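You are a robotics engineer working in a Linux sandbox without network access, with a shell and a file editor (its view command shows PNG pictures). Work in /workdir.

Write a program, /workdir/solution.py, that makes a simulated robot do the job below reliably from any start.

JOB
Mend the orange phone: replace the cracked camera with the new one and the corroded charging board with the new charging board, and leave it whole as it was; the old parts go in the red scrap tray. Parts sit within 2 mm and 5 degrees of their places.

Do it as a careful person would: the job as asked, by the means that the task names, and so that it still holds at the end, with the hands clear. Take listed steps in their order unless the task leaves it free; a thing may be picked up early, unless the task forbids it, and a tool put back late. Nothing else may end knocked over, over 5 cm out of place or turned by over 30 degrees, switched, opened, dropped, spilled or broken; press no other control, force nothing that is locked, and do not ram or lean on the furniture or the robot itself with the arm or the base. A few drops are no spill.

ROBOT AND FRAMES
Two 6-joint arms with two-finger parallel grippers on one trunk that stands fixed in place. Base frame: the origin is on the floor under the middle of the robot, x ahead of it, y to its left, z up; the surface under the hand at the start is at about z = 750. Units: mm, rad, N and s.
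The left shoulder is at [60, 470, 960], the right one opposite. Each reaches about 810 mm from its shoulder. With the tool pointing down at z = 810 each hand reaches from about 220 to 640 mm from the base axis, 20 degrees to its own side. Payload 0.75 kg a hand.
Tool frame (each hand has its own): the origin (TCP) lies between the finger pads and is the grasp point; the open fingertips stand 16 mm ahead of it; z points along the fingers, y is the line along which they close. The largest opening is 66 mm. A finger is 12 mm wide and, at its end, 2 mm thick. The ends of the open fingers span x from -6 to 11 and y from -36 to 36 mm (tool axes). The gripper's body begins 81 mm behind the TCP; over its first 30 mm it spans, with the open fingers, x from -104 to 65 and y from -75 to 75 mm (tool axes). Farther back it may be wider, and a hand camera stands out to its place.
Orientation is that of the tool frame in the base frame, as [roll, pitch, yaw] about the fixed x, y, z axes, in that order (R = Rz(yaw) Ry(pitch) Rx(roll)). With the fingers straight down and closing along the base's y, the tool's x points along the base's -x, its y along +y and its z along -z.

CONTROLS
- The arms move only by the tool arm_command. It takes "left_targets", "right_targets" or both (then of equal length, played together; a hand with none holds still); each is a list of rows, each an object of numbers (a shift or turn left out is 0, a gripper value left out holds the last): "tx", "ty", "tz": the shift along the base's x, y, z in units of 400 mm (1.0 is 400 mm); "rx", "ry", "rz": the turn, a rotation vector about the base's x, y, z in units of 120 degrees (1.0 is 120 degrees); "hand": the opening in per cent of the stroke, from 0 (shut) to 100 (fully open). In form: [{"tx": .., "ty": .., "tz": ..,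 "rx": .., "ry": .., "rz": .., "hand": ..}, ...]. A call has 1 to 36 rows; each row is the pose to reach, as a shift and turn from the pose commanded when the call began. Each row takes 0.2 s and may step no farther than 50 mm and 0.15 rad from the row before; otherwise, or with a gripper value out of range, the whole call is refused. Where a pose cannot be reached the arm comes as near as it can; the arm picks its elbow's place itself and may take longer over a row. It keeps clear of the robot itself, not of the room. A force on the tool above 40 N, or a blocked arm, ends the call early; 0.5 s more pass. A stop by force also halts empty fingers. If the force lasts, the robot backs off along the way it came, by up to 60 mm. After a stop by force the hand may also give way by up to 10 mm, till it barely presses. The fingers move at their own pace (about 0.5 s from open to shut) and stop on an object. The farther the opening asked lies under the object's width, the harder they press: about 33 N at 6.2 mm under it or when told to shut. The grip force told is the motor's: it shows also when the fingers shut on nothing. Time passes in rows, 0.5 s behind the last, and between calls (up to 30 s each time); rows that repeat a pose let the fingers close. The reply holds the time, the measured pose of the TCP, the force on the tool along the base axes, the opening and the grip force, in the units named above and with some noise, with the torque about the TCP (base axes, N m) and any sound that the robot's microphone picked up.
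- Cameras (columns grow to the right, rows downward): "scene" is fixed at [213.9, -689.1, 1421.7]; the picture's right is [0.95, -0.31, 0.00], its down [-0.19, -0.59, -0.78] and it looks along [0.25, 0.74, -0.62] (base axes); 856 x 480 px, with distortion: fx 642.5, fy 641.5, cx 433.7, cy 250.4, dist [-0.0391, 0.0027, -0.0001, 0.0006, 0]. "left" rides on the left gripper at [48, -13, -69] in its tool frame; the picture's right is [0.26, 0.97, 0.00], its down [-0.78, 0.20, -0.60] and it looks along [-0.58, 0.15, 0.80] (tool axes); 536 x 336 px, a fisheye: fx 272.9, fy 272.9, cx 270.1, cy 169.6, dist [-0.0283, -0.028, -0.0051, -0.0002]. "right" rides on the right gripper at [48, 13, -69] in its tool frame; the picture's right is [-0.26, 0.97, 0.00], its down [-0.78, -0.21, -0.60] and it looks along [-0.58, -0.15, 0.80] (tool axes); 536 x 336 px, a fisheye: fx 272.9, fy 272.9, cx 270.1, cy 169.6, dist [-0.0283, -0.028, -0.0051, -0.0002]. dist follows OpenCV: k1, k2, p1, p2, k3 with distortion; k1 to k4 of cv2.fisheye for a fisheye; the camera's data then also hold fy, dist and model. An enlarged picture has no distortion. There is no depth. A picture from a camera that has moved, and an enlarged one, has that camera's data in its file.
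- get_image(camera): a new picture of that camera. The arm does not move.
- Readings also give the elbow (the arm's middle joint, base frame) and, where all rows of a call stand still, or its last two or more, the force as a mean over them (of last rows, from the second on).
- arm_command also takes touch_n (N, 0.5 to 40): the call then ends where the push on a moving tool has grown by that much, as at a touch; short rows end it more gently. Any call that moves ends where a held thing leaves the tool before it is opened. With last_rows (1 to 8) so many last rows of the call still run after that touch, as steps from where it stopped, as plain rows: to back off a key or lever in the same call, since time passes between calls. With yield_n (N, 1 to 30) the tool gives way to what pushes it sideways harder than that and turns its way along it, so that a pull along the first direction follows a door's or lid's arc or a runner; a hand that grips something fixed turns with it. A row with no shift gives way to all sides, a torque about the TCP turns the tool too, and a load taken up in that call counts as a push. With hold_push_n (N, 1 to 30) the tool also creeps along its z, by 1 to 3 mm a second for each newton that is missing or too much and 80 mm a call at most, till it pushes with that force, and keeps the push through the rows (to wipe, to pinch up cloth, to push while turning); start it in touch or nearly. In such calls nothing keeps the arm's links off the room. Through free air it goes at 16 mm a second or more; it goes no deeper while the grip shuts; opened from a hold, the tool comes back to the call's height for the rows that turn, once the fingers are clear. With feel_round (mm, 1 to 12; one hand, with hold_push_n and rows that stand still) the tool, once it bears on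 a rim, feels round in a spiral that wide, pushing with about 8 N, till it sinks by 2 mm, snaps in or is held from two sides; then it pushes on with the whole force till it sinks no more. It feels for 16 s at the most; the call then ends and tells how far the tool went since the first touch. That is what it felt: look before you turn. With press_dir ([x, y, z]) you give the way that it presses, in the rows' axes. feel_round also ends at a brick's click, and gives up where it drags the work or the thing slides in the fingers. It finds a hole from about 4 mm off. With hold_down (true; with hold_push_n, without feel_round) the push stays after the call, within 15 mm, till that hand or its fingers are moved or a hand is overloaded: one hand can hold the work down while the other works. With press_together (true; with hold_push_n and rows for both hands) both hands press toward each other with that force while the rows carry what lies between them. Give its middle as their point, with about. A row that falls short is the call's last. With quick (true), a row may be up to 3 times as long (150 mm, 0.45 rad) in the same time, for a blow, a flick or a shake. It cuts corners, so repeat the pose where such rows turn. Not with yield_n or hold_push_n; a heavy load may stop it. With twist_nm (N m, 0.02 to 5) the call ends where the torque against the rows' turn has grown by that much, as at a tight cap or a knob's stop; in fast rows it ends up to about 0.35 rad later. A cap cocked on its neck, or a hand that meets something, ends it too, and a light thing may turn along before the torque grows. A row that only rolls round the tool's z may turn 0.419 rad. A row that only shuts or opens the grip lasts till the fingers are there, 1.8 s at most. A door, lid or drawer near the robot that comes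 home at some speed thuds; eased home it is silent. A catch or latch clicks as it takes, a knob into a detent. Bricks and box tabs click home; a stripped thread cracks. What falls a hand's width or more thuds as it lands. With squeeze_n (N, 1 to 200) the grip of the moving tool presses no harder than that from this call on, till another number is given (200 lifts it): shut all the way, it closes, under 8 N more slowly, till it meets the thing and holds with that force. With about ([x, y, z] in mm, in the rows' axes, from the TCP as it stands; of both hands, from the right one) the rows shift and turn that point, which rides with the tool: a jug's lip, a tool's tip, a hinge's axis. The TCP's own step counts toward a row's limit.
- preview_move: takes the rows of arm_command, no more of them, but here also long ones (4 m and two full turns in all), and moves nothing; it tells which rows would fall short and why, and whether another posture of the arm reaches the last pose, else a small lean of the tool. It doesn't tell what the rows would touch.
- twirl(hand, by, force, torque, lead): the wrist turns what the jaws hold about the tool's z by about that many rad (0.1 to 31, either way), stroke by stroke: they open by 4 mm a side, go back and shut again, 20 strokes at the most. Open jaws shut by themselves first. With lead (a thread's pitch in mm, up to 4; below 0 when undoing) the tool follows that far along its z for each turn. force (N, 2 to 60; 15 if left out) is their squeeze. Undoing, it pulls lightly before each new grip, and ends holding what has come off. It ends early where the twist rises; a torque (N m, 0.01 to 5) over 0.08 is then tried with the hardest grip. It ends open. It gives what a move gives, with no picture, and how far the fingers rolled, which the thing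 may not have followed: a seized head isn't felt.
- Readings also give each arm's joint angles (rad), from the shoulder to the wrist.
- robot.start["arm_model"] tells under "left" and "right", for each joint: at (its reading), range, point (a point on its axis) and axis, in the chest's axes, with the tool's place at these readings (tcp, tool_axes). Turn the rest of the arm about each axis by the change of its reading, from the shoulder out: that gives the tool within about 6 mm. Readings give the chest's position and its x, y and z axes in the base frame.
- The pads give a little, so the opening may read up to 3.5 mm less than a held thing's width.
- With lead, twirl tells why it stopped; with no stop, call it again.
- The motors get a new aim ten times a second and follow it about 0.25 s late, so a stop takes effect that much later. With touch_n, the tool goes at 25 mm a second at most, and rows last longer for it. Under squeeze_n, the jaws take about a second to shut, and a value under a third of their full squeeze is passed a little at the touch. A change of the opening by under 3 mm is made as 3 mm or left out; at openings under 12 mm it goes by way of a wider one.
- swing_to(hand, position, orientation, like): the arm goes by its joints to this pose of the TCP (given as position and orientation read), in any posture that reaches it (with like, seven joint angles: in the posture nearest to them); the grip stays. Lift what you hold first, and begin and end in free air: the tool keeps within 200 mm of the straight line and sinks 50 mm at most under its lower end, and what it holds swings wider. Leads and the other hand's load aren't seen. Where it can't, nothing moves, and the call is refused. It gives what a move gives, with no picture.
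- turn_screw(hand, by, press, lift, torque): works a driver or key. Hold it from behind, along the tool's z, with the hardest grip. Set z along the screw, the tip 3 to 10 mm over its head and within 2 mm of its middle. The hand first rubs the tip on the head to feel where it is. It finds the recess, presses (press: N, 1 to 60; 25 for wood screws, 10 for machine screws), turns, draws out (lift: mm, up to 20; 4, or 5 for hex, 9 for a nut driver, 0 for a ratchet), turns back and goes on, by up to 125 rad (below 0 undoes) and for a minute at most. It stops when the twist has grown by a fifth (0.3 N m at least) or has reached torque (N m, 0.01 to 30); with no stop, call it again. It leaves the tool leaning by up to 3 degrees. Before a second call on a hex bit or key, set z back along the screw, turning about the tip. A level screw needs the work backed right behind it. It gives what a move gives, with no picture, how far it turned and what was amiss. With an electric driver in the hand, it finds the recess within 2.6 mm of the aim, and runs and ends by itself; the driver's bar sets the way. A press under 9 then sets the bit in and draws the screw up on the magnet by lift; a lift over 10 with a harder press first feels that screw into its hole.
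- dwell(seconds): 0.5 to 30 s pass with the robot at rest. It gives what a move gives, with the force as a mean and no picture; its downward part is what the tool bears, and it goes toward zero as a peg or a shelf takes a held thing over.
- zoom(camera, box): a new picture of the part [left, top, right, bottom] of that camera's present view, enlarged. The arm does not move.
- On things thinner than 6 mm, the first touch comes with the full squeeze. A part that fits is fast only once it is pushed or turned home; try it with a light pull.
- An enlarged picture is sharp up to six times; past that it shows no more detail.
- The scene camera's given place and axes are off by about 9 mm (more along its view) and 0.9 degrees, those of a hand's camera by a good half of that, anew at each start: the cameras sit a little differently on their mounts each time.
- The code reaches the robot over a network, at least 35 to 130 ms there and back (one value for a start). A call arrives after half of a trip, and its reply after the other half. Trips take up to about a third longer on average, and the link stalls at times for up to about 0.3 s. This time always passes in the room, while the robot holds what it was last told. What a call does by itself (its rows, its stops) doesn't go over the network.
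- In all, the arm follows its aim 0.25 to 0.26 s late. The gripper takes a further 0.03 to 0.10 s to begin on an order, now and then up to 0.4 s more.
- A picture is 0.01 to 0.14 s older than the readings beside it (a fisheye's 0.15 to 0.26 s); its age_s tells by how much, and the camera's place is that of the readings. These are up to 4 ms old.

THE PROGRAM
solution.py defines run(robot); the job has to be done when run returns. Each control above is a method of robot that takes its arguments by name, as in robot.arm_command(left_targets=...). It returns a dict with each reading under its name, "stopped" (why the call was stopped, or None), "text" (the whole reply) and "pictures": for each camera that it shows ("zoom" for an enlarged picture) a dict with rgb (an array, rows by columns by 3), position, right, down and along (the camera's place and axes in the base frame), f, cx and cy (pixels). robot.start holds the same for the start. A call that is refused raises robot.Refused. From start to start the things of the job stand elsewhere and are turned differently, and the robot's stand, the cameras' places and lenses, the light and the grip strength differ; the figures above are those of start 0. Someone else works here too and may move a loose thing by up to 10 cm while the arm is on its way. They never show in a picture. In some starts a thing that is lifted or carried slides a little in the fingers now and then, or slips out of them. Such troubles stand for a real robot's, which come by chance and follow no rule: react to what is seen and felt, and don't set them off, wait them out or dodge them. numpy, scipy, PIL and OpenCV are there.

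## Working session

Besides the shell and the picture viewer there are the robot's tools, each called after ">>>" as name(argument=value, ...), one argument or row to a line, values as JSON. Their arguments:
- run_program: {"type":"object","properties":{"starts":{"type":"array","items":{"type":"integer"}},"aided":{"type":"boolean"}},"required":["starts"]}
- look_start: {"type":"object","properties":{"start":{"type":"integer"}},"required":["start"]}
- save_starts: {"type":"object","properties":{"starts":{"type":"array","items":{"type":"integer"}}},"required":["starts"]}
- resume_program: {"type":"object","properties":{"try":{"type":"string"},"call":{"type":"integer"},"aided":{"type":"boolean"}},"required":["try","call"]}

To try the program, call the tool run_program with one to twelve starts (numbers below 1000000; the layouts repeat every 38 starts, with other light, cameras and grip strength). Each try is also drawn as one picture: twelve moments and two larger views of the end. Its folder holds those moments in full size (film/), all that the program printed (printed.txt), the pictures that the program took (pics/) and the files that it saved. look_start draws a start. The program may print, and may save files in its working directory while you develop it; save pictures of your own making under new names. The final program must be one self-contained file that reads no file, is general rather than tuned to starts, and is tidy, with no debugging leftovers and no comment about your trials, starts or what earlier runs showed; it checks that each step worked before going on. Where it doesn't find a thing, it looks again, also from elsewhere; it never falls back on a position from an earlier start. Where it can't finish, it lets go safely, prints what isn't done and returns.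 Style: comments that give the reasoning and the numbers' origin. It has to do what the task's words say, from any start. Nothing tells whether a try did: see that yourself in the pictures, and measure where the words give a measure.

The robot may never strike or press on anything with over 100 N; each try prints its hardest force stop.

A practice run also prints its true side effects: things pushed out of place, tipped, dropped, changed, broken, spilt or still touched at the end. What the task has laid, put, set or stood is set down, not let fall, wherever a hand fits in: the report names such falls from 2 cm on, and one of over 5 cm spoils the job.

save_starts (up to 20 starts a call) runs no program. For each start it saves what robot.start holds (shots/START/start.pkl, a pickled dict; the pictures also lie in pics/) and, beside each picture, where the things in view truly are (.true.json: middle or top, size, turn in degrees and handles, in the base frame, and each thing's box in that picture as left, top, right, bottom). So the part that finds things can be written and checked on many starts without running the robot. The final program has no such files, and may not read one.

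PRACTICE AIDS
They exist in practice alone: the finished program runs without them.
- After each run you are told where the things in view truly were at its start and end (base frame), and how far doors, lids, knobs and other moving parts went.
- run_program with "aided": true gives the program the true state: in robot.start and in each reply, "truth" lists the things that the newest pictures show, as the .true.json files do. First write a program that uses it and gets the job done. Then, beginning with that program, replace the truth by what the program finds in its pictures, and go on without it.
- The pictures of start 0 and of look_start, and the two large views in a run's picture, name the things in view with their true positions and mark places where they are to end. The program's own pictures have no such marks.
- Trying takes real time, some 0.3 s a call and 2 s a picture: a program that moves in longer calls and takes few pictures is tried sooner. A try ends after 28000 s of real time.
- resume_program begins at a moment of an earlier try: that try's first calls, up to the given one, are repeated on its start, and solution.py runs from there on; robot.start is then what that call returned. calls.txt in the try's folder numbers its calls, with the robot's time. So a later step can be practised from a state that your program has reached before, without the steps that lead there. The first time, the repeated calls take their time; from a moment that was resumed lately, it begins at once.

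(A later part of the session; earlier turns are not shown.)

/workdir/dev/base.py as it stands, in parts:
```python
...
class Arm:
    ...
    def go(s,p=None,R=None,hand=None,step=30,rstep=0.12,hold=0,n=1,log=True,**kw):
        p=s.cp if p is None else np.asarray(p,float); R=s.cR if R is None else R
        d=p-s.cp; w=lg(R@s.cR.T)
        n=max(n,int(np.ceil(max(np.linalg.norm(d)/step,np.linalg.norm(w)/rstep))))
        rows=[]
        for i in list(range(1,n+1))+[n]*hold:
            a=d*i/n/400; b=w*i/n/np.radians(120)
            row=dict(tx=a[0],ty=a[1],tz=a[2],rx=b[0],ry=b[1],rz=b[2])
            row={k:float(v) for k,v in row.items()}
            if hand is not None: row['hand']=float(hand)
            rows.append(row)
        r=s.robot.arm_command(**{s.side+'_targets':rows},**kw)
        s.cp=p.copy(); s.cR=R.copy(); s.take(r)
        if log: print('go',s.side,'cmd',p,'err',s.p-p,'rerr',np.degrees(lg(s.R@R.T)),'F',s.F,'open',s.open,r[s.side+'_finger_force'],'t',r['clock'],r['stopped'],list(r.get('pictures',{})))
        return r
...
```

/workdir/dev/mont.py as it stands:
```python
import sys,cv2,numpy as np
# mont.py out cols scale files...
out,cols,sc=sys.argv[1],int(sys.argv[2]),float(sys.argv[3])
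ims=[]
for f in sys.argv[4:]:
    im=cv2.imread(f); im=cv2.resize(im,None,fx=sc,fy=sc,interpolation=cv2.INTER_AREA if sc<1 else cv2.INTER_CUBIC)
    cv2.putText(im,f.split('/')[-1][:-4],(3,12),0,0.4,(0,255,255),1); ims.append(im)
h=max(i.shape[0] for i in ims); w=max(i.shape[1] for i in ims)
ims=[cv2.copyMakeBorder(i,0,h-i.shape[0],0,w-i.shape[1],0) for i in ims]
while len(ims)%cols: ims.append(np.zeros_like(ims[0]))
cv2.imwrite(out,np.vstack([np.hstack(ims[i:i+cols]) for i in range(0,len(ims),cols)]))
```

>>> run_program(
  starts=[0,1,3],
)

```text
start 0: the program ran to its end; ended at 63 s after 62 calls; force stops 0; side effects: none; picture: runs/004_start0/film.png
truly, at the start (base frame, mm): phone chassis middle [450.0, -94.0, 782.0], turned -90.0 degrees; new camera middle [401.0, 51.0, 764.0], turned -90.0 degrees; new charging board middle [339.0, 51.0, 763.0], turned -90.0 degrees; phone back middle [450.0, -94.0, 786.0], turned -90.0 degrees; red scrap tray top [520.0, 51.0, 754.0], turned -90.0 degrees; scrap tray middle [520.0, 51.0, 760.0], turned -90.0 degrees; cleaning caddy middle [450.0, 247.0, 761.0], turned -90.0 degrees; battery cell middle [325.0, -355.0, 763.0], turned -90.0 degrees; battery cell middle [325.0, -389.0, 763.0], turned -90.0 degrees; battery cell middle [325.0, -423.0, 763.0], turned -90.0 degrees; leaflet middle [707.0, -112.0, 883.0], turned -86.0 degrees; contact plate middle [440.0, -400.0, 762.0], turned -90.0 degrees; battery cell middle [325.0, -457.0, 763.0], turned -90.0 degrees
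truly, at the end (base frame, mm): phone chassis middle [450.0, -94.0, 782.0], turned -90.0 degrees; new camera middle [401.0, 51.0, 764.0], turned -90.0 degrees; new charging board middle [339.0, 51.0, 763.0], turned -90.0 degrees; phone back middle [450.0, -94.0, 786.0], turned -90.0 degrees; cracked camera middle [501.0, -77.0, 786.0], turned -90.0 degrees; red scrap tray top [520.0, 51.0, 754.0], turned -90.0 degrees; scrap tray middle [520.0, 51.0, 760.0], turned -90.0 degrees; cleaning caddy middle [450.0, 247.0, 761.0], turned -90.0 degrees; leaflet middle [707.0, -112.0, 883.0], turned -86.0 degrees; polishing cloth middle [437.0, 539.0, 769.0], its own corners [[398.0, 539.0, 751.0], [456.0, 463.0, 751.0], [380.0, 564.0, 776.0], [455.0, 659.0, 751.0]], 23% lying open; battery cell middle [325.0, -355.0, 763.0], turned -90.0 degrees; contact plate middle [440.0, -400.0, 762.0], turned -90.0 degrees
1 t 18.1 None []
go right cmd [ 420. -200.  850.] err [-3.  -2.9 -0.2] rerr [-0.28 -0.3  -0.29] F [-2.5 -0.3  2.4] open 66.0 0.0 t 20.7 None []
go right cmd [ 420. -200.  850.] err [-5.8 -1.4 -0.5] rerr [ 0.47  0.86 -0.12] F [-4.5 -2.1  0.3] open 66.0 0.1 t 23.9 None []
go right cmd [ 420. -200.  850.] err [-5.2 -1.9 -0.9] rerr [ 0.45  1.23 -0.32] F [-2.8 -2.2  0.6] open 66.0 0.1 t 26.3 None []
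go right cmd [450. -94. 860.] err [-1.8 -6.3 -3.8] rerr [-0.09  0.4   0.09] F [-8.9 -8.9  0.4] open 66.0 0.0 t 29.5 None []
go right cmd [410. -94. 840.] err [ -2.8  -4.9 -12.1] rerr [-0.61  0.69  0.04] F [ 9.4  8.6 -2.6] open 66.0 0.0 t 31.4 None []
go right cmd [490. -94. 840.] err [-3.9 -4.1 -4. ] rerr [-0.09  0.17 -0.38] F [-13.1 -10.1   0.6] open 66.0 0.1 t 33.5 None []
go right cmd [ 450. -130.  840.] err [ -5.5  -1.6 -11.7] rerr [-0.41  2.38 -0.2 ] F [ 8.3  7.5 -2.8] open 66.0 0.2 t 37.2 None []
go right cmd [450. -70. 840.] err [-2.7 -5.5 -3.9] rerr [-1.31 -0.26  0.01] F [-3.6 -4.9  1.2] open 66.0 0.0 t 42.9 None []
go right cmd [450. -94. 900.] err [-4.2  0.3 -8.3] rerr [-1.81 -2.2  -6.86] F [-2.4 -0.7  1.2] open 66.0 0.0 t 45.8 None []
go right cmd [400. -94. 850.] err [ -3.4  -4.9 -16.7] rerr [ 2.41 -1.73 -5.04] F [ 6.8  9.  -4. ] open 66.0 0.1 t 48.8 None []
go right cmd [340.  40. 830.] err [-4.3 -6.1 -9.9] rerr [ 0.79 -1.14 -7.07] F [ -7.  -11.4   1.1] open 66.0 0.1 t 51.3 None []
go right cmd [400.  40. 830.] err [ -4.2  -7.  -10.9] rerr [ 0.78 -0.17 -7.37] F [-6.3 -9.7  2.4] open 66.0 0.1 t 53.1 None []
go right cmd [320.  40. 820.] err [ -3.4  -7.3 -20.9] rerr [ 1.31  3.22 -6.77] F [ 5.4  9.7 -3. ] open 66.0 0.0 t 56.9 None []
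go right cmd [390.  40. 820.] err [-6.4 -5.1 -9.5] rerr [ 1.96  3.64 -5.93] F [ -8.  -12.    1.8] open 66.0 0.1 t 59.1 None []
go right cmd [470.  30. 860.] err [ -8.7  -3.6 -22.3] rerr [ 1.78  0.53 -5.67] F [-4.3 -5.8 -1.9] open 66.0 0.2 t 62.8 None []
refused [-50, -50, 400, 300] -50 is not a number from 0 to 536
[0, 0, 536, 10] {'position': array([397.9,  24.2, 894.7]), 'right': array([0.34, 0.84, 0.42]), 'down': array([ 0.55, -0.54,  0.64]), 'along': array([ 0.76,  0.01, -0.65]), 'f': 125.0, 'cx': 267.8, 'cy': 267.8, 'age_s': 0.191, 'rgb': (536, 536, 3)}
[200, 0, 340, 10] {'position': array([397.9,  24.2, 894.7]), 'right': array([0.34, 0.84, 0.42]), 'down': array([ 0.55, -0.54,  0.64]), 'along': array([ 0.76,  0.01, -0.65]), 'f': 857.9, 'cx': 268.3, 'cy': 881.5, 'age_s': 0.208, 'rgb': (536, 536, 3)}
time 64.74644660949707

start 1: the program ran to its end; ended at 64 s after 62 calls; force stops 0; side effects: none; picture: runs/004_start1/film.png
truly, at the start (base frame, mm): phone chassis middle [500.0, -144.0, 782.0], turned -90.0 degrees; new camera middle [451.0, 1.0, 764.0], turned -90.0 degrees; new charging board middle [389.0, 1.0, 763.0], turned -90.0 degrees; phone back middle [500.0, -144.0, 786.0], turned -90.0 degrees; red scrap tray top [565.0, -16.0, 754.0], turned 78.0 degrees; cleaning caddy middle [500.0, 197.0, 761.0], turned -90.0 degrees; scrap tray middle [565.0, -16.0, 760.0], turned 78.0 degrees; battery cell middle [375.0, -405.0, 763.0], turned -90.0 degrees; battery cell middle [375.0, -439.0, 763.0], turned -90.0 degrees; battery cell middle [375.0, -473.0, 763.0], turned -90.0 degrees
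truly, at the end (base frame, mm): phone chassis middle [500.0, -144.0, 782.0], turned -90.0 degrees; new camera middle [451.0, 1.0, 764.0], turned -90.0 degrees; new charging board middle [389.0, 1.0, 763.0], turned -90.0 degrees; phone back middle [500.0, -144.0, 786.0], turned -90.0 degrees; red scrap tray top [565.0, -16.0, 754.0], turned 78.0 degrees; scrap tray middle [565.0, -16.0, 760.0], turned 78.0 degrees; cleaning caddy middle [500.0, 197.0, 761.0], turned -90.0 degrees; polishing cloth middle [487.0, 489.0, 769.0], its own corners [[447.0, 489.0, 751.0], [506.0, 413.0, 751.0], [430.0, 514.0, 776.0], [505.0, 609.0, 751.0]], 23% lying open; leaflet middle [829.0, -141.0, 883.0], turned -81.0 degrees
 18.4 None []
go right cmd [ 420. -200.  850.] err [-2.3 -2.7  0.1] rerr [-0.16 -0.24 -0.17] F [1.2 1.9 1.8] open 65.9 0.0 t 20.9 None []
go right cmd [ 420. -200.  850.] err [-4.9 -2.3 -0.2] rerr [ 0.31  0.91 -0.18] F [-4.2 -3.5  0.5] open 65.9 0.1 t 24.1 None []
go right cmd [ 420. -200.  850.] err [-4.5 -3.1 -1.2] rerr [ 0.16  1.41 -0.5 ] F [-6.4 -3.8  1.4] open 65.9 0.1 t 26.6 None []
go right cmd [450. -94. 860.] err [-2.8 -4.9 -4.3] rerr [-0.02  0.4  -0.02] F [-3.2 -3.9  2.1] open 65.9 0.2 t 29.9 None []
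go right cmd [410. -94. 840.] err [ -3.9  -4.3 -13.1] rerr [-0.67  0.92  0.21] F [ 8.7  9.5 -2.4] open 65.9 0.0 t 31.8 None []
go right cmd [490. -94. 840.] err [-4.9 -1.5 -6.7] rerr [-0.02  0.4  -0.21] F [-11.7 -11.4   0.5] open 65.9 0.1 t 34.0 None []
go right cmd [ 450. -130.  840.] err [ -5.6  -1.7 -12.2] rerr [-0.36  2.18 -0.03] F [ 9.8  8.8 -3.3] open 65.9 0.0 t 37.8 None []
go right cmd [450. -70. 840.] err [-3.3 -5.4 -3.5] rerr [-1.32  0.1   0.  ] F [ -9.4 -10.4   0.3] open 65.9 0.1 t 43.5 None []
go right cmd [450. -94. 900.] err [-2.9  2.3 -9.1] rerr [-1.64 -2.6  -7.76] F [-2.9 -2.4  0.6] open 65.9 0.1 t 46.6 None []
go right cmd [400. -94. 850.] err [ -5.1  -2.6 -17.3] rerr [ 3.22 -2.11 -6.43] F [ 6.5  8.7 -3.3] open 65.9 0.0 t 49.7 None []
go right cmd [340.  40. 830.] err [-0.9 -2.8 -8. ] rerr [ 0.99 -1.51 -8.38] F [ -6.4 -11.4   1.4] open 65.9 0.1 t 52.2 None []
go right cmd [400.  40. 830.] err [ -3.1  -4.2 -12.8] rerr [ 0.93 -0.47 -8.57] F [-6.6 -7.4  0.5] open 65.9 0.2 t 54.2 None []
go right cmd [320.  40. 820.] err [ -2.6  -5.5 -23. ] rerr [ 1.8   3.68 -7.63] F [ 6.9 12.6 -4.1] open 65.9 0.1 t 57.9 None []
go right cmd [390.  40. 820.] err [ -4.7  -4.3 -11.3] rerr [ 2.22  4.07 -7.29] F [ -8.8 -10.8   2.1] open 65.9 0.0 t 60.1 None []
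go right cmd [470.  30. 860.] err [ -8.   -3.4 -23.8] rerr [ 2.05  0.76 -7.  ] F [-3.2 -3.8 -1.9] open 65.9 0.1 t 63.8 None []
refused [-50, -50, 400, 300] -50 is not a number from 0 to 536
[0, 0, 536, 10] {'position': array([398.9,  25.9, 893.7]), 'right': array([0.36, 0.83, 0.42]), 'down': array([ 0.54, -0.55,  0.63]), 'along': array([ 0.76,  0.  , -0.65]), 'f': 125.0, 'cx': 267.8, 'cy': 267.8, 'age_s': 0.208, 'rgb': (536, 536, 3)}
[200, 0, 340, 10] {'position': array([398.9,  25.9, 893.8]), 'right': array([0.36, 0.83, 0.42]), 'down': array([ 0.54, -0.55,  0.63]), 'along': array([ 0.76,  0.  , -0.65]), 'f': 857.9, 'cx': 268.3, 'cy': 881.5, 'age_s': 0.231, 'rgb': (536, 536, 3)}
time 67.96619987487793

start 3: the program ran to its end; ended at 66 s after 62 calls; force stops 0; side effects: none; picture: runs/004_start3/film.png
truly, at the start (base frame, mm): phone chassis middle [500.0, -94.0, 782.0], turned -90.0 degrees; new camera middle [451.0, 51.0, 764.0], turned -90.0 degrees; new charging board middle [389.0, 51.0, 763.0], turned -90.0 degrees; phone back middle [500.0, -94.0, 786.0], turned -90.0 degrees; red scrap tray top [590.0, 43.0, 754.0], turned -172.0 degrees; cleaning caddy middle [500.0, 247.0, 761.0], turned -90.0 degrees; scrap tray middle [590.0, 43.0, 760.0], turned -172.0 degrees; battery cell middle [375.0, -355.0, 763.0], turned -90.0 degrees; battery cell middle [375.0, -389.0, 763.0], turned -90.0 degrees; battery cell middle [375.0, -423.0, 763.0], turned -90.0 degrees; contact plate middle [490.0, -400.0, 762.0], turned -90.0 degrees; battery cell middle [375.0, -457.0, 763.0], turned -90.0 degrees; battery cell middle [375.0, -491.0, 763.0], turned -90.0 degrees
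truly, at the end (base frame, mm): phone chassis middle [500.0, -94.0, 782.0], turned -90.0 degrees; new camera middle [451.0, 51.0, 764.0], turned -90.0 degrees; new charging board middle [389.0, 51.0, 763.0], turned -90.0 degrees; phone back middle [500.0, -94.0, 786.0], turned -90.0 degrees; red scrap tray top [590.0, 43.0, 754.0], turned -172.0 degrees; scrap tray middle [590.0, 43.0, 760.0], turned -172.0 degrees; cleaning caddy middle [500.0, 247.0, 761.0], turned -90.0 degrees; leaflet middle [831.0, -71.0, 883.0], turned -88.0 degrees; polishing cloth middle [487.0, 539.0, 769.0], its own corners [[448.0, 539.0, 751.0], [506.0, 463.0, 751.0], [430.0, 564.0, 776.0], [505.0, 659.0, 751.0]], 23% lying open
None []
go right cmd [ 420. -200.  850.] err [-2.5 -3.4  0.5] rerr [-0.57 -0.33 -0.52] F [-2.9 -2.5  1.2] open 66.0 0.1 t 20.9 None []
go right cmd [ 420. -200.  850.] err [-4.2 -0.2  0.6] rerr [ 0.72  0.55 -0.06] F [-4.  -1.7  0.8] open 66.0 0.0 t 24.2 None []
go right cmd [ 420. -200.  850.] err [-5.7 -1.8  0.3] rerr [ 0.35  1.63 -0.39] F [-8.3 -4.8  0.7] open 66.0 0.0 t 26.8 None []
go right cmd [450. -94. 860.] err [-3.2 -5.4 -1.8] rerr [0.21 0.11 0.09] F [ -9.7 -10.2   0.1] open 66.0 0.1 t 30.2 None []
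go right cmd [410. -94. 840.] err [ -3.4  -3.9 -10.1] rerr [-0.72  0.8   0.1 ] F [ 9.   8.7 -3.4] open 66.0 0.0 t 32.2 None []
go right cmd [490. -94. 840.] err [-5.  -3.3 -1.8] rerr [-0.09  0.29 -0.32] F [-13.5 -11.4   0.8] open 66.0 0.0 t 34.5 None []
go right cmd [ 450. -130.  840.] err [ -5.1  -1.8 -11.6] rerr [-0.43  2.33 -0.14] F [10.4  9.7 -3.5] open 66.0 0.0 t 38.4 None []
go right cmd [450. -70. 840.] err [-1.5 -5.9 -1.9] rerr [-1.48 -0.14  0.  ] F [-7.4 -9.1  0.5] open 66.0 0.0 t 44.3 None []
go right cmd [450. -94. 900.] err [-5.4  2.3 -8.6] rerr [-2.09 -2.28 -7.32] F [-4.8 -3.5  2. ] open 66.0 0.1 t 47.3 None []
go right cmd [400. -94. 850.] err [ -3.7  -2.7 -16.8] rerr [ 2.88 -1.78 -5.78] F [ 7.1 10.  -3.9] open 66.0 0.1 t 50.5 None []
go right cmd [340.  40. 830.] err [ -4.   -6.6 -10.6] rerr [ 1.01 -1.28 -7.81] F [ -7.3 -11.8   1. ] open 66.0 0.1 t 53.2 None []
go right cmd [400.  40. 830.] err [ -4.5  -6.2 -10.5] rerr [ 0.89 -0.29 -7.6 ] F [ -8.7 -11.7   1.7] open 66.0 0.1 t 55.3 None []
go right cmd [320.  40. 820.] err [ -3.5  -4.9 -21.3] rerr [ 1.77  3.38 -6.99] F [ 7.6 12.4 -3.8] open 66.0 0.1 t 59.1 None []
go right cmd [390.  40. 820.] err [ -6.   -4.6 -12.3] rerr [ 2.36  3.63 -6.45] F [ -8.7 -12.2   1.2] open 66.0 0.1 t 61.4 None []
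go right cmd [470.  30. 860.] err [ -9.   -2.7 -22.6] rerr [ 1.9   0.57 -5.99] F [-4.3 -5.1 -2.2] open 66.0 0.0 t 65.3 None []
refused [-50, -50, 400, 300] -50 is not a number from 0 to 536
[0, 0, 536, 10] {'position': array([397.7,  25.6, 894.6]), 'right': array([0.34, 0.84, 0.42]), 'down': array([ 0.55, -0.54,  0.64]), 'along': array([ 0.76,  0.01, -0.65]), 'f': 125.0, 'cx': 267.8, 'cy': 267.8, 'age_s': 0.227, 'rgb': (536, 536, 3)}
[200, 0, 340, 10] {'position': array([397.8,  25.6, 894.7]), 'right': array([0.34, 0.84, 0.42]), 'down': array([ 0.55, -0.54,  0.64]), 'along': array([ 0.76,  0.01, -0.65]), 'f': 857.9, 'cx': 268.3, 'cy': 881.5, 'age_s': 0.234, 'rgb': (536, 536, 3)}
time 66.23646974563599
```

```bash
ls /workdir/runs/*
```

```text
/workdir/runs/002_start0:
calls.txt
film
film.png
pics
printed.txt
solution.py

/workdir/runs/003_start0:
calls.txt
film
film.png
pics
printed.txt
solution.py

/workdir/runs/004_start0:
calls.txt
film
film.png
log.pkl
pics
printed.txt
solution.py

/workdir/runs/004_start1:
calls.txt
film
film.png
log.pkl
pics
printed.txt
solution.py

/workdir/runs/004_start3:
calls.txt
film
film.png
log.pkl
pics
printed.txt
solution.py
```

```bash
cd /workdir; cat > dev/kin.py <<'E'
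import numpy as np
from scipy.spatial.transform import Rotation as Rot
def rv(v): return Rot.from_rotvec(np.asarray(v,float)).as_matrix()
def lg(R): return Rot.from_matrix(R).as_rotvec()
class Kin:
    def __init__(s,start,side):
        m=start['arm_model'][side]; I=[0,1,3,4,5,6]; s.I=I
        s.q0=np.array(m['at'])[I]; s.pt=np.array(m['point'])[I]+np.array(start['chest position']); s.ax=np.array(m['axis'])[I]
        s.ax/=np.linalg.norm(s.ax,axis=1)[:,None]
        s.tcp=np.array(m['tcp'])+np.array(start['chest position']); s.R0=Rot.from_matrix(np.array(m['tool_axes']).T).as_matrix()
    def fk(s,q):
        R=np.eye(3); t=np.zeros(3); P=[];A=[]
        for i in range(6):
            p=R@s.pt[i]+t; a=R@s.ax[i]; P.append(p); A.append(a)
            Q=rv(a*(q[i]-s.q0[i])); R=Q@R; t=Q@(t-p)+p
        p=R@s.tcp+t; P=np.array(P); A=np.array(A)
        J=np.vstack([np.cross(A,p-P).T,A.T])
        return p,R@s.R0,J
    def ik(s,p,R,q):
        q=np.array(q,float)
        for _ in range(30):
            p1,R1,J=s.fk(q); e=np.r_[p-p1,200*lg(R@R1.T)]; J=J*np.array([1,1,1,200,200,200])[:,None]
            d=np.linalg.solve(J.T@J+1*np.eye(6),J.T@e); q+=d*min(1,.3/max(abs(d).max(),1e-9))
            if abs(d).max()<1e-7: break
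        return q
E
cat > /tmp/m.py <<'E'
import sys; sys.path.insert(0,'dev')
from kin import *; import pickle
np.set_printoptions(precision=1,suppress=True,linewidth=220)
for s in (0,3):
    L=pickle.load(open(f'runs/004_start{s}/log.pkl','rb')); st=L[0][2]; K=Kin(st,'right')
    cp=np.array(st['right_position']); cR=Rot.from_euler('xyz',st['right_orientation']).as_matrix(); qp=K.q0
    for n,kw,r in L:
        if n!='arm_command' or 'right_targets' not in kw: continue
        w=kw['right_targets'][-1]; cp=cp+400*np.array([w['tx'],w['ty'],w['tz']]); cR=rv(np.radians(120)*np.array([w['rx'],w['ry'],w['rz']]))@cR
        qr=np.array(r['right_joint angles'])[K.I]; p=np.array(r['right_position']); R=Rot.from_euler('xyz',r['right_orientation']).as_matrix()
        q=K.ik(p,R,qr); qc=K.ik(cp,cR,q); J=K.fk(q)[2]
        tau=J.T@np.r_[np.array(r['right_wrist_force'])/1000,r['right_ft_torque']]
        extra=[l for l in r['text'].split('\n') if not l.startswith(('left','right_','chest','clock','right j'))]
        print('e',(qc-q)*1e3,'dq',(q-qp)*1e3,'tau*10',tau*10,'q-qr',(q-qr)*1e3,extra); qp=q
E
python3 /tmp/m.py
```

```text
e [  0.8  20.  -21.4  -5.4  11.2  -2. ] dq [-225.8  374.8  297.7    3.9 -703.5 -218.7] tau*10 [ 4.4 -9.6 -6.7  1.7 -0.2  0.7] q-qr [ 0.4 -1.1 -0.8  1.   0.1  0. ] []
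e [  0.5  19.7 -21.7  -4.5  11.1  -2.8] dq [ 0.3  0.3  0.3 -0.9  0.   0.8] tau*10 [ 7.  -8.6 -2.2  3.1  2.8  0.8] q-qr [ 0.7 -0.8 -0.5  0.1  0.1  0.8] []
e [  1.4  18.1 -20.4  -5.9   9.9  -1.3] dq [-0.9  1.6 -1.3  1.4  1.2 -1.6] tau*10 [-2.7 -7.9 -2.8  0.5  1.9  1.1] q-qr [-0.2  0.8 -2.8  1.5  1.4 -0.8] []
e [  1.7  18.1 -21.2  -5.9  10.7  -0.9] dq [-0.4 -0.   0.8  0.  -0.8 -0.4] tau*10 [ 1.1 -7.5  0.5  1.1  3.   0.3] q-qr [-0.5  0.8 -2.   1.5  0.6 -1.1] []
e [  2.   17.9 -23.6  -5.6  11.8  -0.7] dq [-0.3  0.2  2.4 -0.2 -1.2 -0.2] tau*10 [ 1.5 -0.6 11.   1.7  7.2  0.4] q-qr [-0.8 -0.   0.4  1.3 -1.6 -1.3] []
e [  1.9  16.6 -22.5  -7.7  14.7   0.3] dq [ 0.1  1.3 -1.1  2.1 -2.8 -1. ] tau*10 [ -1.8  -9.7 -12.5  -0.7  -4.8   0.5] q-qr [-0.7  1.3 -0.7  1.4  0.6 -0.3] []
e [ -2.2  12.6 -22.3  20.2   3.9 -10.8] dq [   4.1    3.8    0.2  -27.6    9.9 1058.2] tau*10 [-3.5 -0.6 19.1 -1.4 13.5 -0.9] q-qr [-0.6 -1.  -0.5 -0.2 -0.5 -0.1] []
e [ -2.   12.2 -21.8   8.2  10.9 -11.2] dq [  -0.2    0.5   -0.7   11.9   -6.5 -523.3] tau*10 [ 5.  -7.   2.7  2.3  5.6  0.6] q-qr [-0.8 -0.4 -0.1  1.7  0.  -1.4] []
e [  1.7  10.7 -20.5 -18.    2.6   8.7] dq [   -3.7     1.8    -1.8    25.5     8.9 -1066.7] tau*10 [ 3.8  3.  15.3  1.6  8.6  0.8] q-qr [-0.5  0.4 -1.9  1.2  0.9 -2.1] []
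e [  5.    6.4 -14.8 -22.1  -4.3  10.5] dq [  -3.3    4.3   -5.8    3.7    6.8 -525.1] tau*10 [-2.   0.4 10.1  1.1  6.2  1.7] q-qr [-0.7  0.7 -0.7 -1.1  0.8  1.9] []
e [  7.5  13.9 -39.   -3.8  19.   10.1] dq [ 121.1  285.1 -539.2  -17.5  247.6 1170.8] tau*10 [-0.5  9.7 33.1 -1.  23.9 -1.2] q-qr [ 0.4 -0.3  1.1  1.4 -1.7 -0.3] []
e [  3.1 -10.  -25.5  -1.6  19.5   4.5] dq [  58.4  -56.6  206.2   -2.1 -139.9   59.6] tau*10 [ -4.1  -2.3 -32.9  -1.5 -24.2  -0.9] q-qr [-1.2 -0.8  1.3  0.3 -0.6 -1.7] []
e [  1.2  22.2 -56.4  -0.8  31.   -5.2] dq [-100.7  208.5 -425.1   -0.9  204.   -92.9] tau*10 [ 4.6 16.2 40.6  2.  32.1  1.1] q-qr [ 0.1 -0.3  2.1 -0.6 -2.6 -0.5] []
e [  3.8 -24.    2.  -23.4 -14.2   9.1] dq [   -4.   -181.4   373.3    21.7  -159.  -1237.2] tau*10 [ -0.   -1.5 -29.    0.6 -23.6   0.8] q-qr [ 1.1  0.3  0.4  0.1 -0.5  0.3] []
e [ -3.5  10.  -32.8  19.7   9.4  -8.3] dq [  88.3  129.5 -273.8  -42.   120.5 2541.5] tau*10 [-3.6  1.8 14.2 -1.5 13.  -1.2] q-qr [ 0.4 -1.2  0.6  0.1 -2.   0.8] []
e [  -7.2   -4.7    0.     3.5   49.4 -128.4] dq [ -124.3   284.4  -689.7   307.4   680.  -1140.1] tau*10 [ 5.  -4.2  1.1  1.5  5.2  1.6] q-qr [ 0.1 -1.8  1.9 -1.5 -1.  -0.3] ['right hand out of reach, approached as far as the arm can: row 11 (row 11: the arm is stretched; short by 6.0 mm and 0.122 rad)']
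e [  -7.9   -3.5  -68.    61.5   81.9 -166.5] dq [  275.7  -600.1  1343.2  -719.5 -1216.2   438.5] tau*10 [  5.5   6.8 -27.   -2.2 -19.2  -0.7] q-qr [-0.1  0.1  0.  -0.1  0.8  0.2] []
e [ -12.4   40.  -113.7   32.4  106.3 -140.4] dq [  97.8  270.4 -498.1  497.2  232.  -183.1] tau*10 [ 3.2 12.  36.8  0.4 25.4  0.6] q-qr [-0.4  0.6  0.9  0.1  0.9  1.1] []
e [  -6.9   52.9 -143.2   17.8  122.5 -125.5] dq [-111.5   81.3 -139.9   87.     1.5 -139.8] tau*10 [-1.9  3.1 26.1 -1.3 22.3  1.1] q-qr [ 0.2 -0.1 -1.   1.1  0.4 -1.7] []
e [ 16.3  -0.1 -79.  -57.3  79.8 -72.1] dq [  114.6   -67.5   190.7    -0.5   -36.6 -1122.6] tau*10 [ -3.5  -0.5 -26.1   1.9 -20.7   1.4] q-qr [-0.2  0.4  0.7 -1.3 -1.3 -0.3] []
e [ 12.8  27.3 -93.8 -65.9  68.8 -60.2] dq [-120.    76.4 -173.2   84.2   38.8 -158.4] tau*10 [ 0.6 10.2 35.3 -2.5 26.3  0.7] q-qr [-0.2 -0.1 -1.6 -0.1  0.5  0.4] []
e [ -14.6   23.1 -126.9   32.2  121.9 -135.2] dq [ -38.8  -39.7   20.5 -254.6 -221.8 1333.5] tau*10 [-1.  20.  25.8 -0.7 13.6 -0.8] q-qr [ 0.  -0.8  1.9  1.2 -1.3 -1.1] []
e [ -2.   14.5 -21.7  -6.8   5.3  -2.2] dq [-233.   323.7  172.4    5.4 -514.7 -239.1] tau*10 [ 0.1 -5.2 13.1  1.  11.8  1. ] q-qr [-0.6 -0.1 -1.6  0.5 -0.3 -1.4] []
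e [ -2.   14.5 -21.7  -6.1   6.1  -2.5] dq [ 0.   0.  -0.  -0.7 -0.8  0.3] tau*10 [ 2.2  1.  17.9  2.  13.   1.2] q-qr [-0.6 -0.1 -1.6 -0.2 -1.1 -1. ] []
e [ -1.6  13.5 -20.7  -6.8   5.3  -1.8] dq [-0.4  1.  -1.   0.7  0.8 -0.8] tau*10 [-0.1 -1.  17.8 -0.  13.2  0.7] q-qr [-1.   0.9 -0.6  0.5 -0.3 -1.8] []
e [ -1.4  13.1 -19.9  -6.8   5.   -1.5] dq [-0.3  0.5 -0.8 -0.   0.3 -0.3] tau*10 [ 1.4  5.7 22.3  0.6 12.7  0.5] q-qr [ 0.8 -0.6 -1.4  0.4 -0.  -0.1] []
e [ -0.8  12.7 -18.9  -6.8   4.4  -0.9] dq [-0.6  0.3 -1.  -0.   0.6 -0.6] tau*10 [ 2.3  3.9 19.   0.7 11.1  0.4] q-qr [ 0.2 -0.3 -0.4  0.4 -0.4 -0.6] []
e [ -0.6  12.5 -18.5  -6.8   4.2  -0.8] dq [-0.1  0.2 -0.4 -0.   0.2 -0.1] tau*10 [-0.9 -2.2 11.8 -0.6  8.7  0.3] q-qr [ 0.  -0.  -0.7  0.4 -0.2 -0.8] []
e [ -1.5  11.8 -18.5  13.7   4.7  -7.8] dq [   0.8    0.3    0.7  -20.2   -1.5 1054. ] tau*10 [-3.5  0.1 11.1 -2.5  7.3 -1.3] q-qr [-1.2  0.3 -0.1  1.2 -0.7 -0.8] []
e [ -2.4  11.6 -18.2  13.2   5.2 -18. ] dq [   0.8    0.4   -0.7    0.5    0.  -513.4] tau*10 [-2.1 -1.8  9.7 -0.5  7.   0.9] q-qr [-0.3  0.7 -0.8 -0.3 -0.7  0.8] []
e [  1.7  10.8 -16.5 -18.2   5.5   9.9] dq [   -3.9     1.     -2.1    30.6     0.5 -1074.5] tau*10 [ 3.7  0.2 11.9  2.2  7.6  1. ] q-qr [-0.2  0.7 -0.9  1.4  1.8 -0.7] []
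e [  5.4   5.6  -8.9 -25.  -15.9  11. ] dq [  -3.5    5.2   -7.6    6.3   21.4 -524.3] tau*10 [ 3.7  6.4 30.6  2.6 18.1  1.6] q-qr [-0.7  0.9 -0.5  0.7  0.1 -1. ] []
e [  4.6  23.6 -50.1  -4.1  27.5   7.3] dq [ 124.1  275.3 -523.5  -20.   227.8 1173.8] tau*10 [-2.5 12.8 38.4 -1.  27.1 -1. ] q-qr [-0.6  0.2 -0.   1.8 -0.1  1.8] []
e [  1.   -9.9 -18.3  -1.8   9.5   3.4] dq [  57.7  -47.2  188.5   -2.3 -121.5   57.9] tau*10 [ -2.2   2.1 -30.   -1.1 -24.1  -1.1] q-qr [ 0.   1.9 -3.5 -0.5  3.4 -0.3] []
e [ -0.7  24.7 -53.8  -2.2  24.3  -5.8] dq [-101.   206.8 -422.     0.3  201.3  -93.3] tau*10 [ 0.8 15.8 42.4  0.6 34.1  1.1] q-qr [ 0.   0.7  0.5 -0.2 -1.2  0.4] []
e [  4.3 -24.1   2.6 -22.4 -14.2  10.1] dq [   -6.1  -179.6   377.     19.3  -166.3 -1238.6] tau*10 [  0.7   0.2 -34.6   2.2 -27.7   1.5] q-qr [-1.1  1.1 -1.6  1.1  2.5 -0.2] []
e [ -1.6   6.7 -19.5  20.2  -4.   -6.3] dq [  86.6  133.  -287.   -41.5  134.  2540.3] tau*10 [-5.2 12.3 31.3 -2.2 24.2 -1. ] q-qr [ 0.5 -0.8 -0.5 -0.4  0.4 -0.9] []
e [ -11.7   -5.1    0.     5.2   50.8 -140.5] dq [ -117.7   312.1  -738.4   311.4   694.7 -1114.8] tau*10 [ 3.4 -7.5  2.2  0.8 11.2  1.3] q-qr [ -0.3  11.2 -22.9   1.9  10.1   2.3] ['right hand out of reach, approached as far as the arm can: row 11 (row 11: the arm is stretched; short by 7.0 mm and 0.122 rad)']
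e [ -10.8   -6.6  -63.1   61.2   82.5 -183.3] dq [  274.   -628.4  1401.   -722.5 -1245.3   431.5] tau*10 [  7.    5.2 -30.6  -2.2 -20.9  -0.3] q-qr [ 0.7  0.8 -1.  -1.6  0.9  1.8] []
e [ -12.4   43.8 -124.2   35.1  118.2 -153.8] dq [  94.9  264.1 -483.9  494.   221.4 -186. ] tau*10 [ 3.3 13.2 38.7  0.4 26.3  0.8] q-qr [-0.4 -0.1 -1.9 -1.6  0.2  0.8] []
e [  -8.8   54.3 -144.9   20.   126.4 -131.7] dq [-109.6   84.1 -149.4   87.4    9.8 -146.8] tau*10 [ 3.8  9.5 34.9 -0.5 26.7  0.6] q-qr [ 0.   2.  -2.3 -1.2  0.1  0. ] []
e [ 16.   -4.1 -73.9 -64.2  84.7 -73. ] dq [  113.2   -62.6   184.9     8.7   -38.  -1127.9] tau*10 [ -8.1  -2.7 -35.8   1.3 -28.4   1.5] q-qr [ 0.3  0.4  0.6 -1.6 -0.9  0.1] []
e [  13.4   25.9 -102.5  -70.4   85.5  -63.8] dq [-120.9   74.  -160.    81.7   27.2 -155.4] tau*10 [ 3.7 14.7 38.8 -2.1 27.4  0.4] q-qr [ 1.3  0.4 -4.4 -1.9  1.3  3.7] []
e [ -16.3   21.5 -125.3   34.4  123.  -144. ] dq [ -36.6  -39.2   10.  -261.1 -206.2 1338.2] tau*10 [ 1.8 21.7 25.9  0.1 13.4 -0.8] q-qr [-0.3  0.2 -1.4 -1.   1.  -1.1] []
```

```bash
cd /workdir; ls runs/004_start0/pics/*zoom.png | xargs -n1 basename | tr '\n' ' '; P=runs/004_start0/pics; F=($P/*zoom.png); python3 dev/mont.py /tmp/a.png 3 1 ${F[0]} ${F[2]} ${F[4]} ${F[12]} ${F[14]} ${F[18]}; P=runs/004_start1/pics;  G=($P/*zoom.png); P=runs/004_start3/pics;  H=($P/*zoom.png); python3 dev/mont.py /tmp/b.png 3 1 ${F[26]} ${F[30]} ${F[32]} ${G[0]} ${H[14]} ${H[28]}
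```

```text
005_zoom.png 006_zoom.png 008_zoom.png 009_zoom.png 012_zoom.png 013_zoom.png 015_zoom.png 016_zoom.png 020_zoom.png 022_zoom.png 025_zoom.png 027_zoom.png 030_zoom.png 031_zoom.png 033_zoom.png 034_zoom.png 036_zoom.png 037_zoom.png 040_zoom.png 041_zoom.png 044_zoom.png 045_zoom.png 047_zoom.png 048_zoom.png 051_zoom.png 052_zoom.png 054_zoom.png 055_zoom.png 057_zoom.png 058_zoom.png 061_zoom.png 062_zoom.png 064_zoom.png 065_zoom.png 068_zoom.png 069_zoom.png 070_zoom.png 071_zoom.png 
```

View /tmp/a.png

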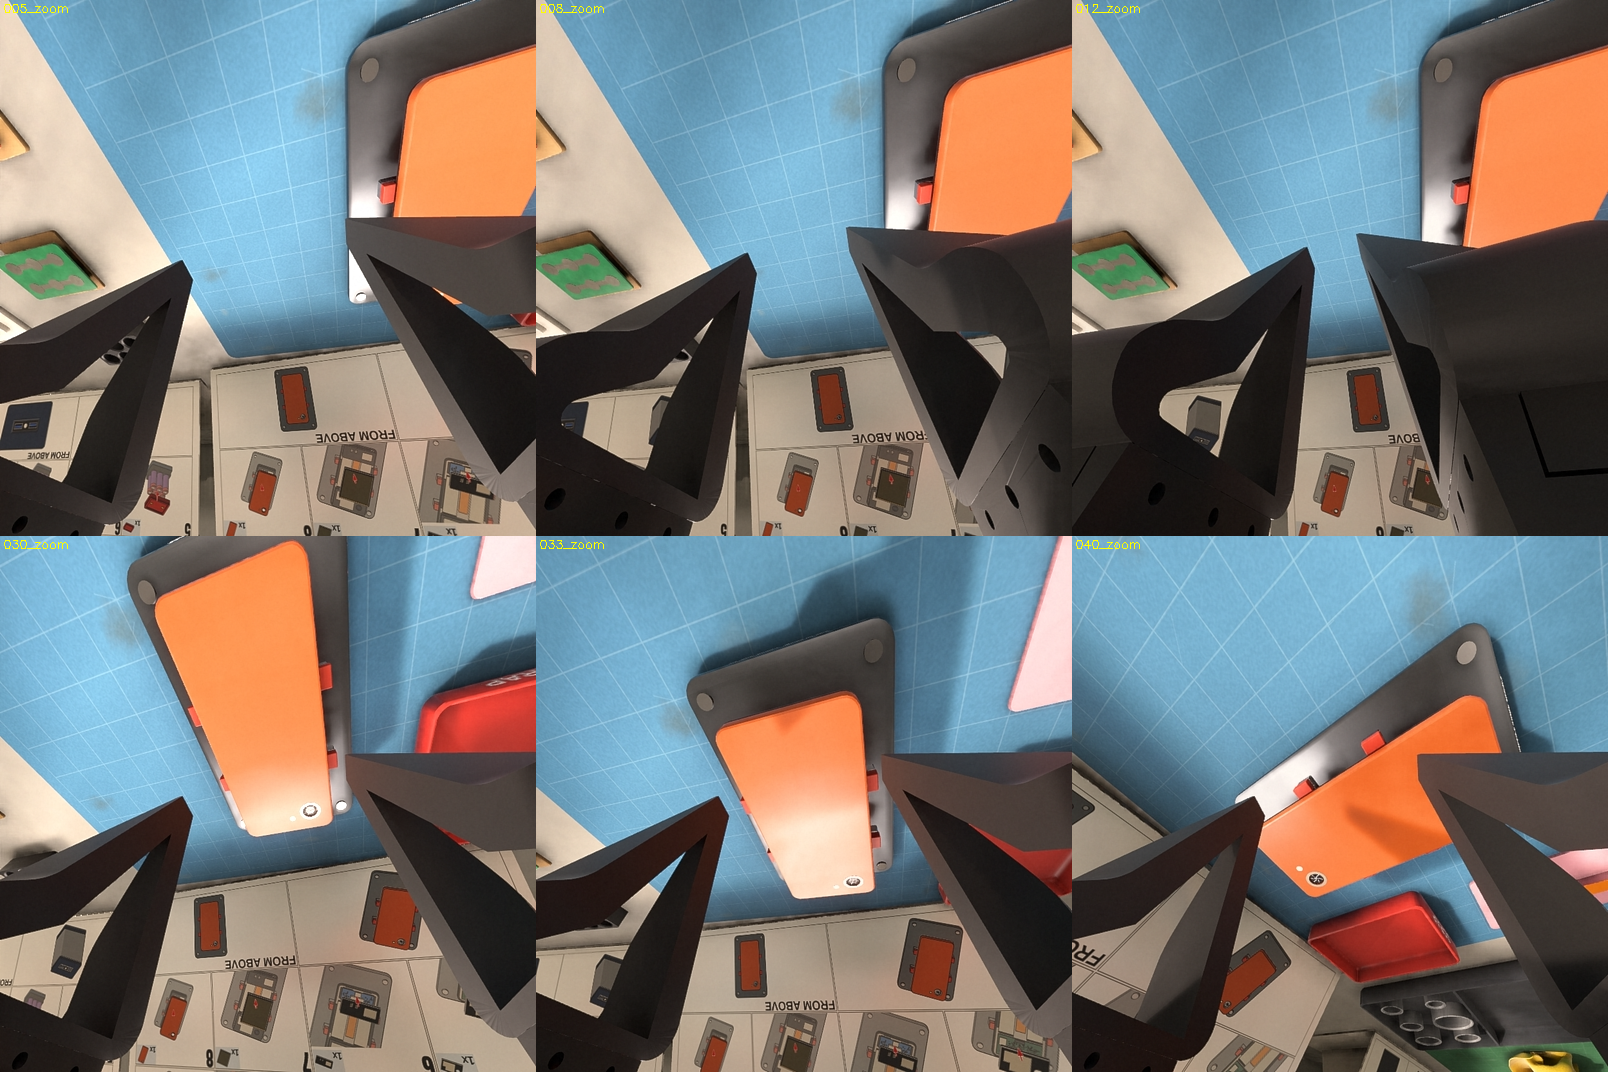

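View /tmp/b.png

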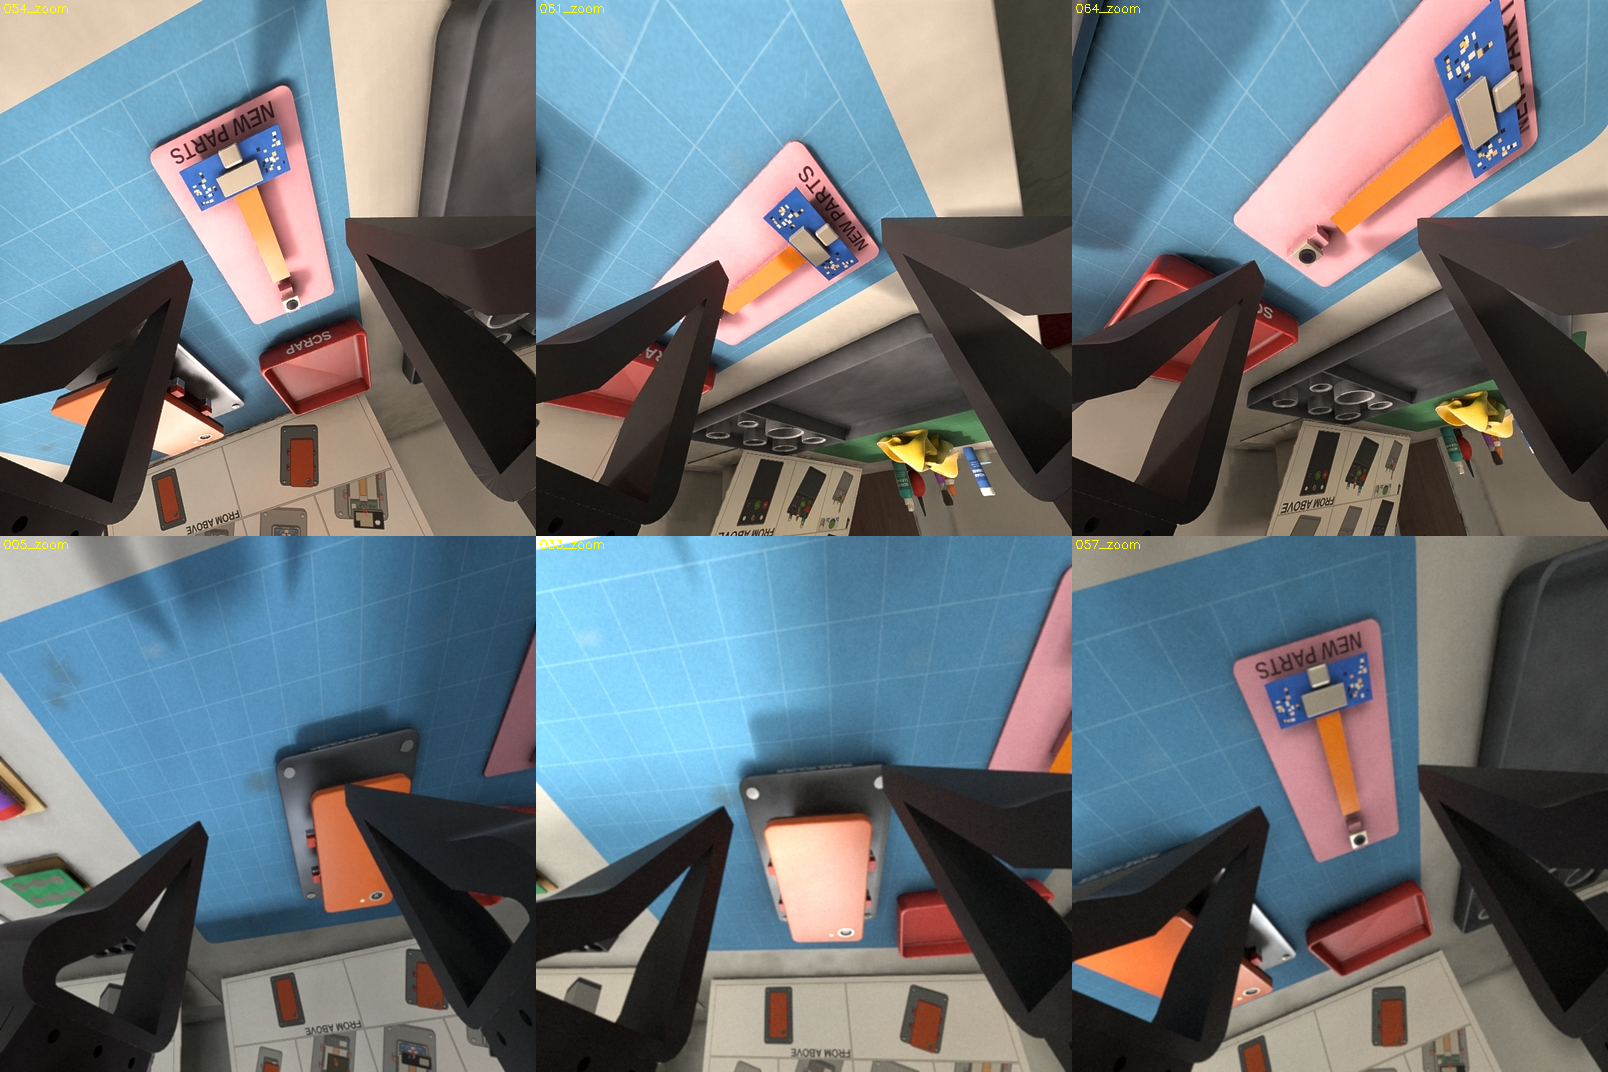

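```bash
cd /workdir; cat > dev/vis.py <<'E'
import numpy as np, cv2, pickle, json
from scipy.spatial.transform import Rotation as Rot
np.set_printoptions(precision=2,suppress=True,linewidth=200)
def rv(v): return Rot.from_rotvec(np.asarray(v,float)).as_matrix()
def lg(R): return Rot.from_matrix(R).as_rotvec()
def T(R=np.eye(3),p=(0,0,0)):
    M=np.eye(4); M[:3,:3]=R; M[:3,3]=p; return M
inv=np.linalg.inv
def ap(M,P): return np.asarray(P,float)@M[:3,:3].T+M[:3,3]
class Pic:
    def __init__(s,d):
        s.rgb=d['rgb']; s.f,s.cx,s.cy=d['f'],d['cx'],d['cy']
        s.nom=T(Rot.from_matrix(np.c_[d['right'],d['down'],d['along']]).as_matrix(),d['position']); s.pose=s.nom.copy()
    def proj(s,P,pose=None):
        Q=ap(inv(s.pose if pose is None else pose),P); z=np.maximum(Q[...,2],1e-3)
        return np.stack([s.cx+s.f*Q[...,0]/z,s.cy+s.f*Q[...,1]/z],-1)
    def ray(s,uv):
        uv=np.asarray(uv,float); return np.stack([(uv[...,0]-s.cx)/s.f,(uv[...,1]-s.cy)/s.f,np.ones(uv.shape[:-1])],-1)
    def hit(s,uv,z):
        d=s.ray(uv)@s.pose[:3,:3].T; return s.pose[:3,3]+d*((z-s.pose[2,3])/d[...,2])[...,None]
    def rect(s,x0,x1,y0,y1,z,k,ticks=0):
        X,Y=np.meshgrid(np.arange(x0,x1,1/k),np.arange(y1,y0,-1/k)); uv=s.proj(np.stack([X,Y,np.full_like(X,z)],-1)).astype(np.float32)
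        im=cv2.remap(np.ascontiguousarray(s.rgb[:,:,::-1]),uv[...,0],uv[...,1],cv2.INTER_CUBIC)
        if ticks:
            for x in np.arange(np.ceil(x0/ticks)*ticks,x1,ticks):
                u=int(round((x-x0)*k)); cv2.line(im,(u,0),(u,6),(0,255,255)); cv2.putText(im,'%g'%x,(u-8,16),0,.33,(0,255,255))
                for y in np.arange(np.ceil(y0/ticks)*ticks,y1,ticks): cv2.circle(im,(u,int(round((y1-y)*k))),1,(0,255,255),-1)
            for y in np.arange(np.ceil(y0/ticks)*ticks,y1,ticks):
                v=int(round((y1-y)*k)); cv2.line(im,(0,v),(6,v),(0,255,255)); cv2.putText(im,'%g'%y,(8,v+3),0,.33,(0,255,255))
        return im
def load(run):
    L=pickle.load(open(f'runs/{run}/log.pkl','rb')); out=[]; last=L[0][2]
    for n,kw,r in L:
        if 'right_position' in r and n!='tag': last=r
        if n=='zoom':
            p=Pic(r['pictures']['zoom']); p.read=last; p.tag=None; p.camera=kw['camera']; out.append(p)
        if n=='tag' and out: out[-1].tag=kw; out[-1].extra=r
    return out
def tool(r,side='right'): return T(Rot.from_euler('xyz',r[side+'_orientation']).as_matrix(),r[side+'_position'])
E
cat > /tmp/m.py <<'E'
import sys; sys.path.insert(0,'dev')
from vis import *
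P=load('004_start0')
for p in P[:36:2]: M=inv(tool(p.read))@p.nom; print(p.tag,M[:3,3],1000*lg(M[:3,:3]),p.f,p.cx,p.cy)
d=json.load(open('runs/002_start0/pics/001_zoom.json')); d['rgb']=cv2.imread('runs/002_start0/pics/001_zoom.png')[:,:,::-1]; S=Pic(d)
ims=[p.rect(250,650,-330,150,751,1.3,50) for p in (S,P[0],P[14])]
cv2.imwrite('/tmp/a.png',np.hstack(ims))
E
python3 /tmp/m.py
```

```text
finger [ 47.32  12.44 -70.23] [-450.   -581.24 1758.57] 229.8 268.1 302.0
finger [ 47.66  12.44 -70.14] [-450.92 -582.86 1758.06] 229.8 268.1 302.0
finger [ 47.56  12.44 -70.04] [-449.82 -583.28 1757.77] 229.8 268.1 302.0
finger [ 47.33  12.67 -70.2 ] [-448.48 -583.31 1757.57] 229.8 268.1 302.0
roll [ 47.66  13.07 -70.22] [-449.67 -581.21 1758.53] 229.8 268.1 302.0
roll [ 47.61  12.22 -70.3 ] [-449.19 -584.64 1757.85] 229.8 268.1 302.0
view [ 47.07  12.46 -70.29] [-448.72 -582.91 1758.36] 229.8 268.1 302.0
view [ 47.54  12.69 -70.17] [-448.5  -583.66 1759.95] 229.8 268.1 302.0
view [ 47.2   12.68 -70.28] [-447.99 -582.48 1759.63] 229.8 268.1 302.0
view [ 48.04  12.11 -70.31] [-447.6  -582.86 1759.3 ] 229.8 268.1 302.0
view [ 47.79  13.16 -70.27] [-448.28 -582.19 1758.77] 229.8 268.1 302.0
view [ 47.72  12.56 -70.23] [-450.81 -581.4  1757.53] 229.8 268.1 302.0
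view [ 46.84  12.67 -69.87] [-449.29 -582.3  1759.4 ] 229.8 268.1 302.0
view [ 47.67  13.02 -70.22] [-450.1  -581.3  1758.67] 229.8 268.1 302.0
view [ 47.19  12.82 -70.05] [-449.7  -582.88 1759.51] 229.8 268.1 302.0
view [ 47.78  12.23 -70.38] [-449.04 -581.84 1759.1 ] 229.8 268.1 302.0
view [ 47.61  12.19 -70.1 ] [-448.95 -583.5  1757.93] 229.8 268.1 302.0
view [ 46.97  13.02 -69.98] [-449.52 -582.8  1758.49] 229.8 268.1 302.0
```

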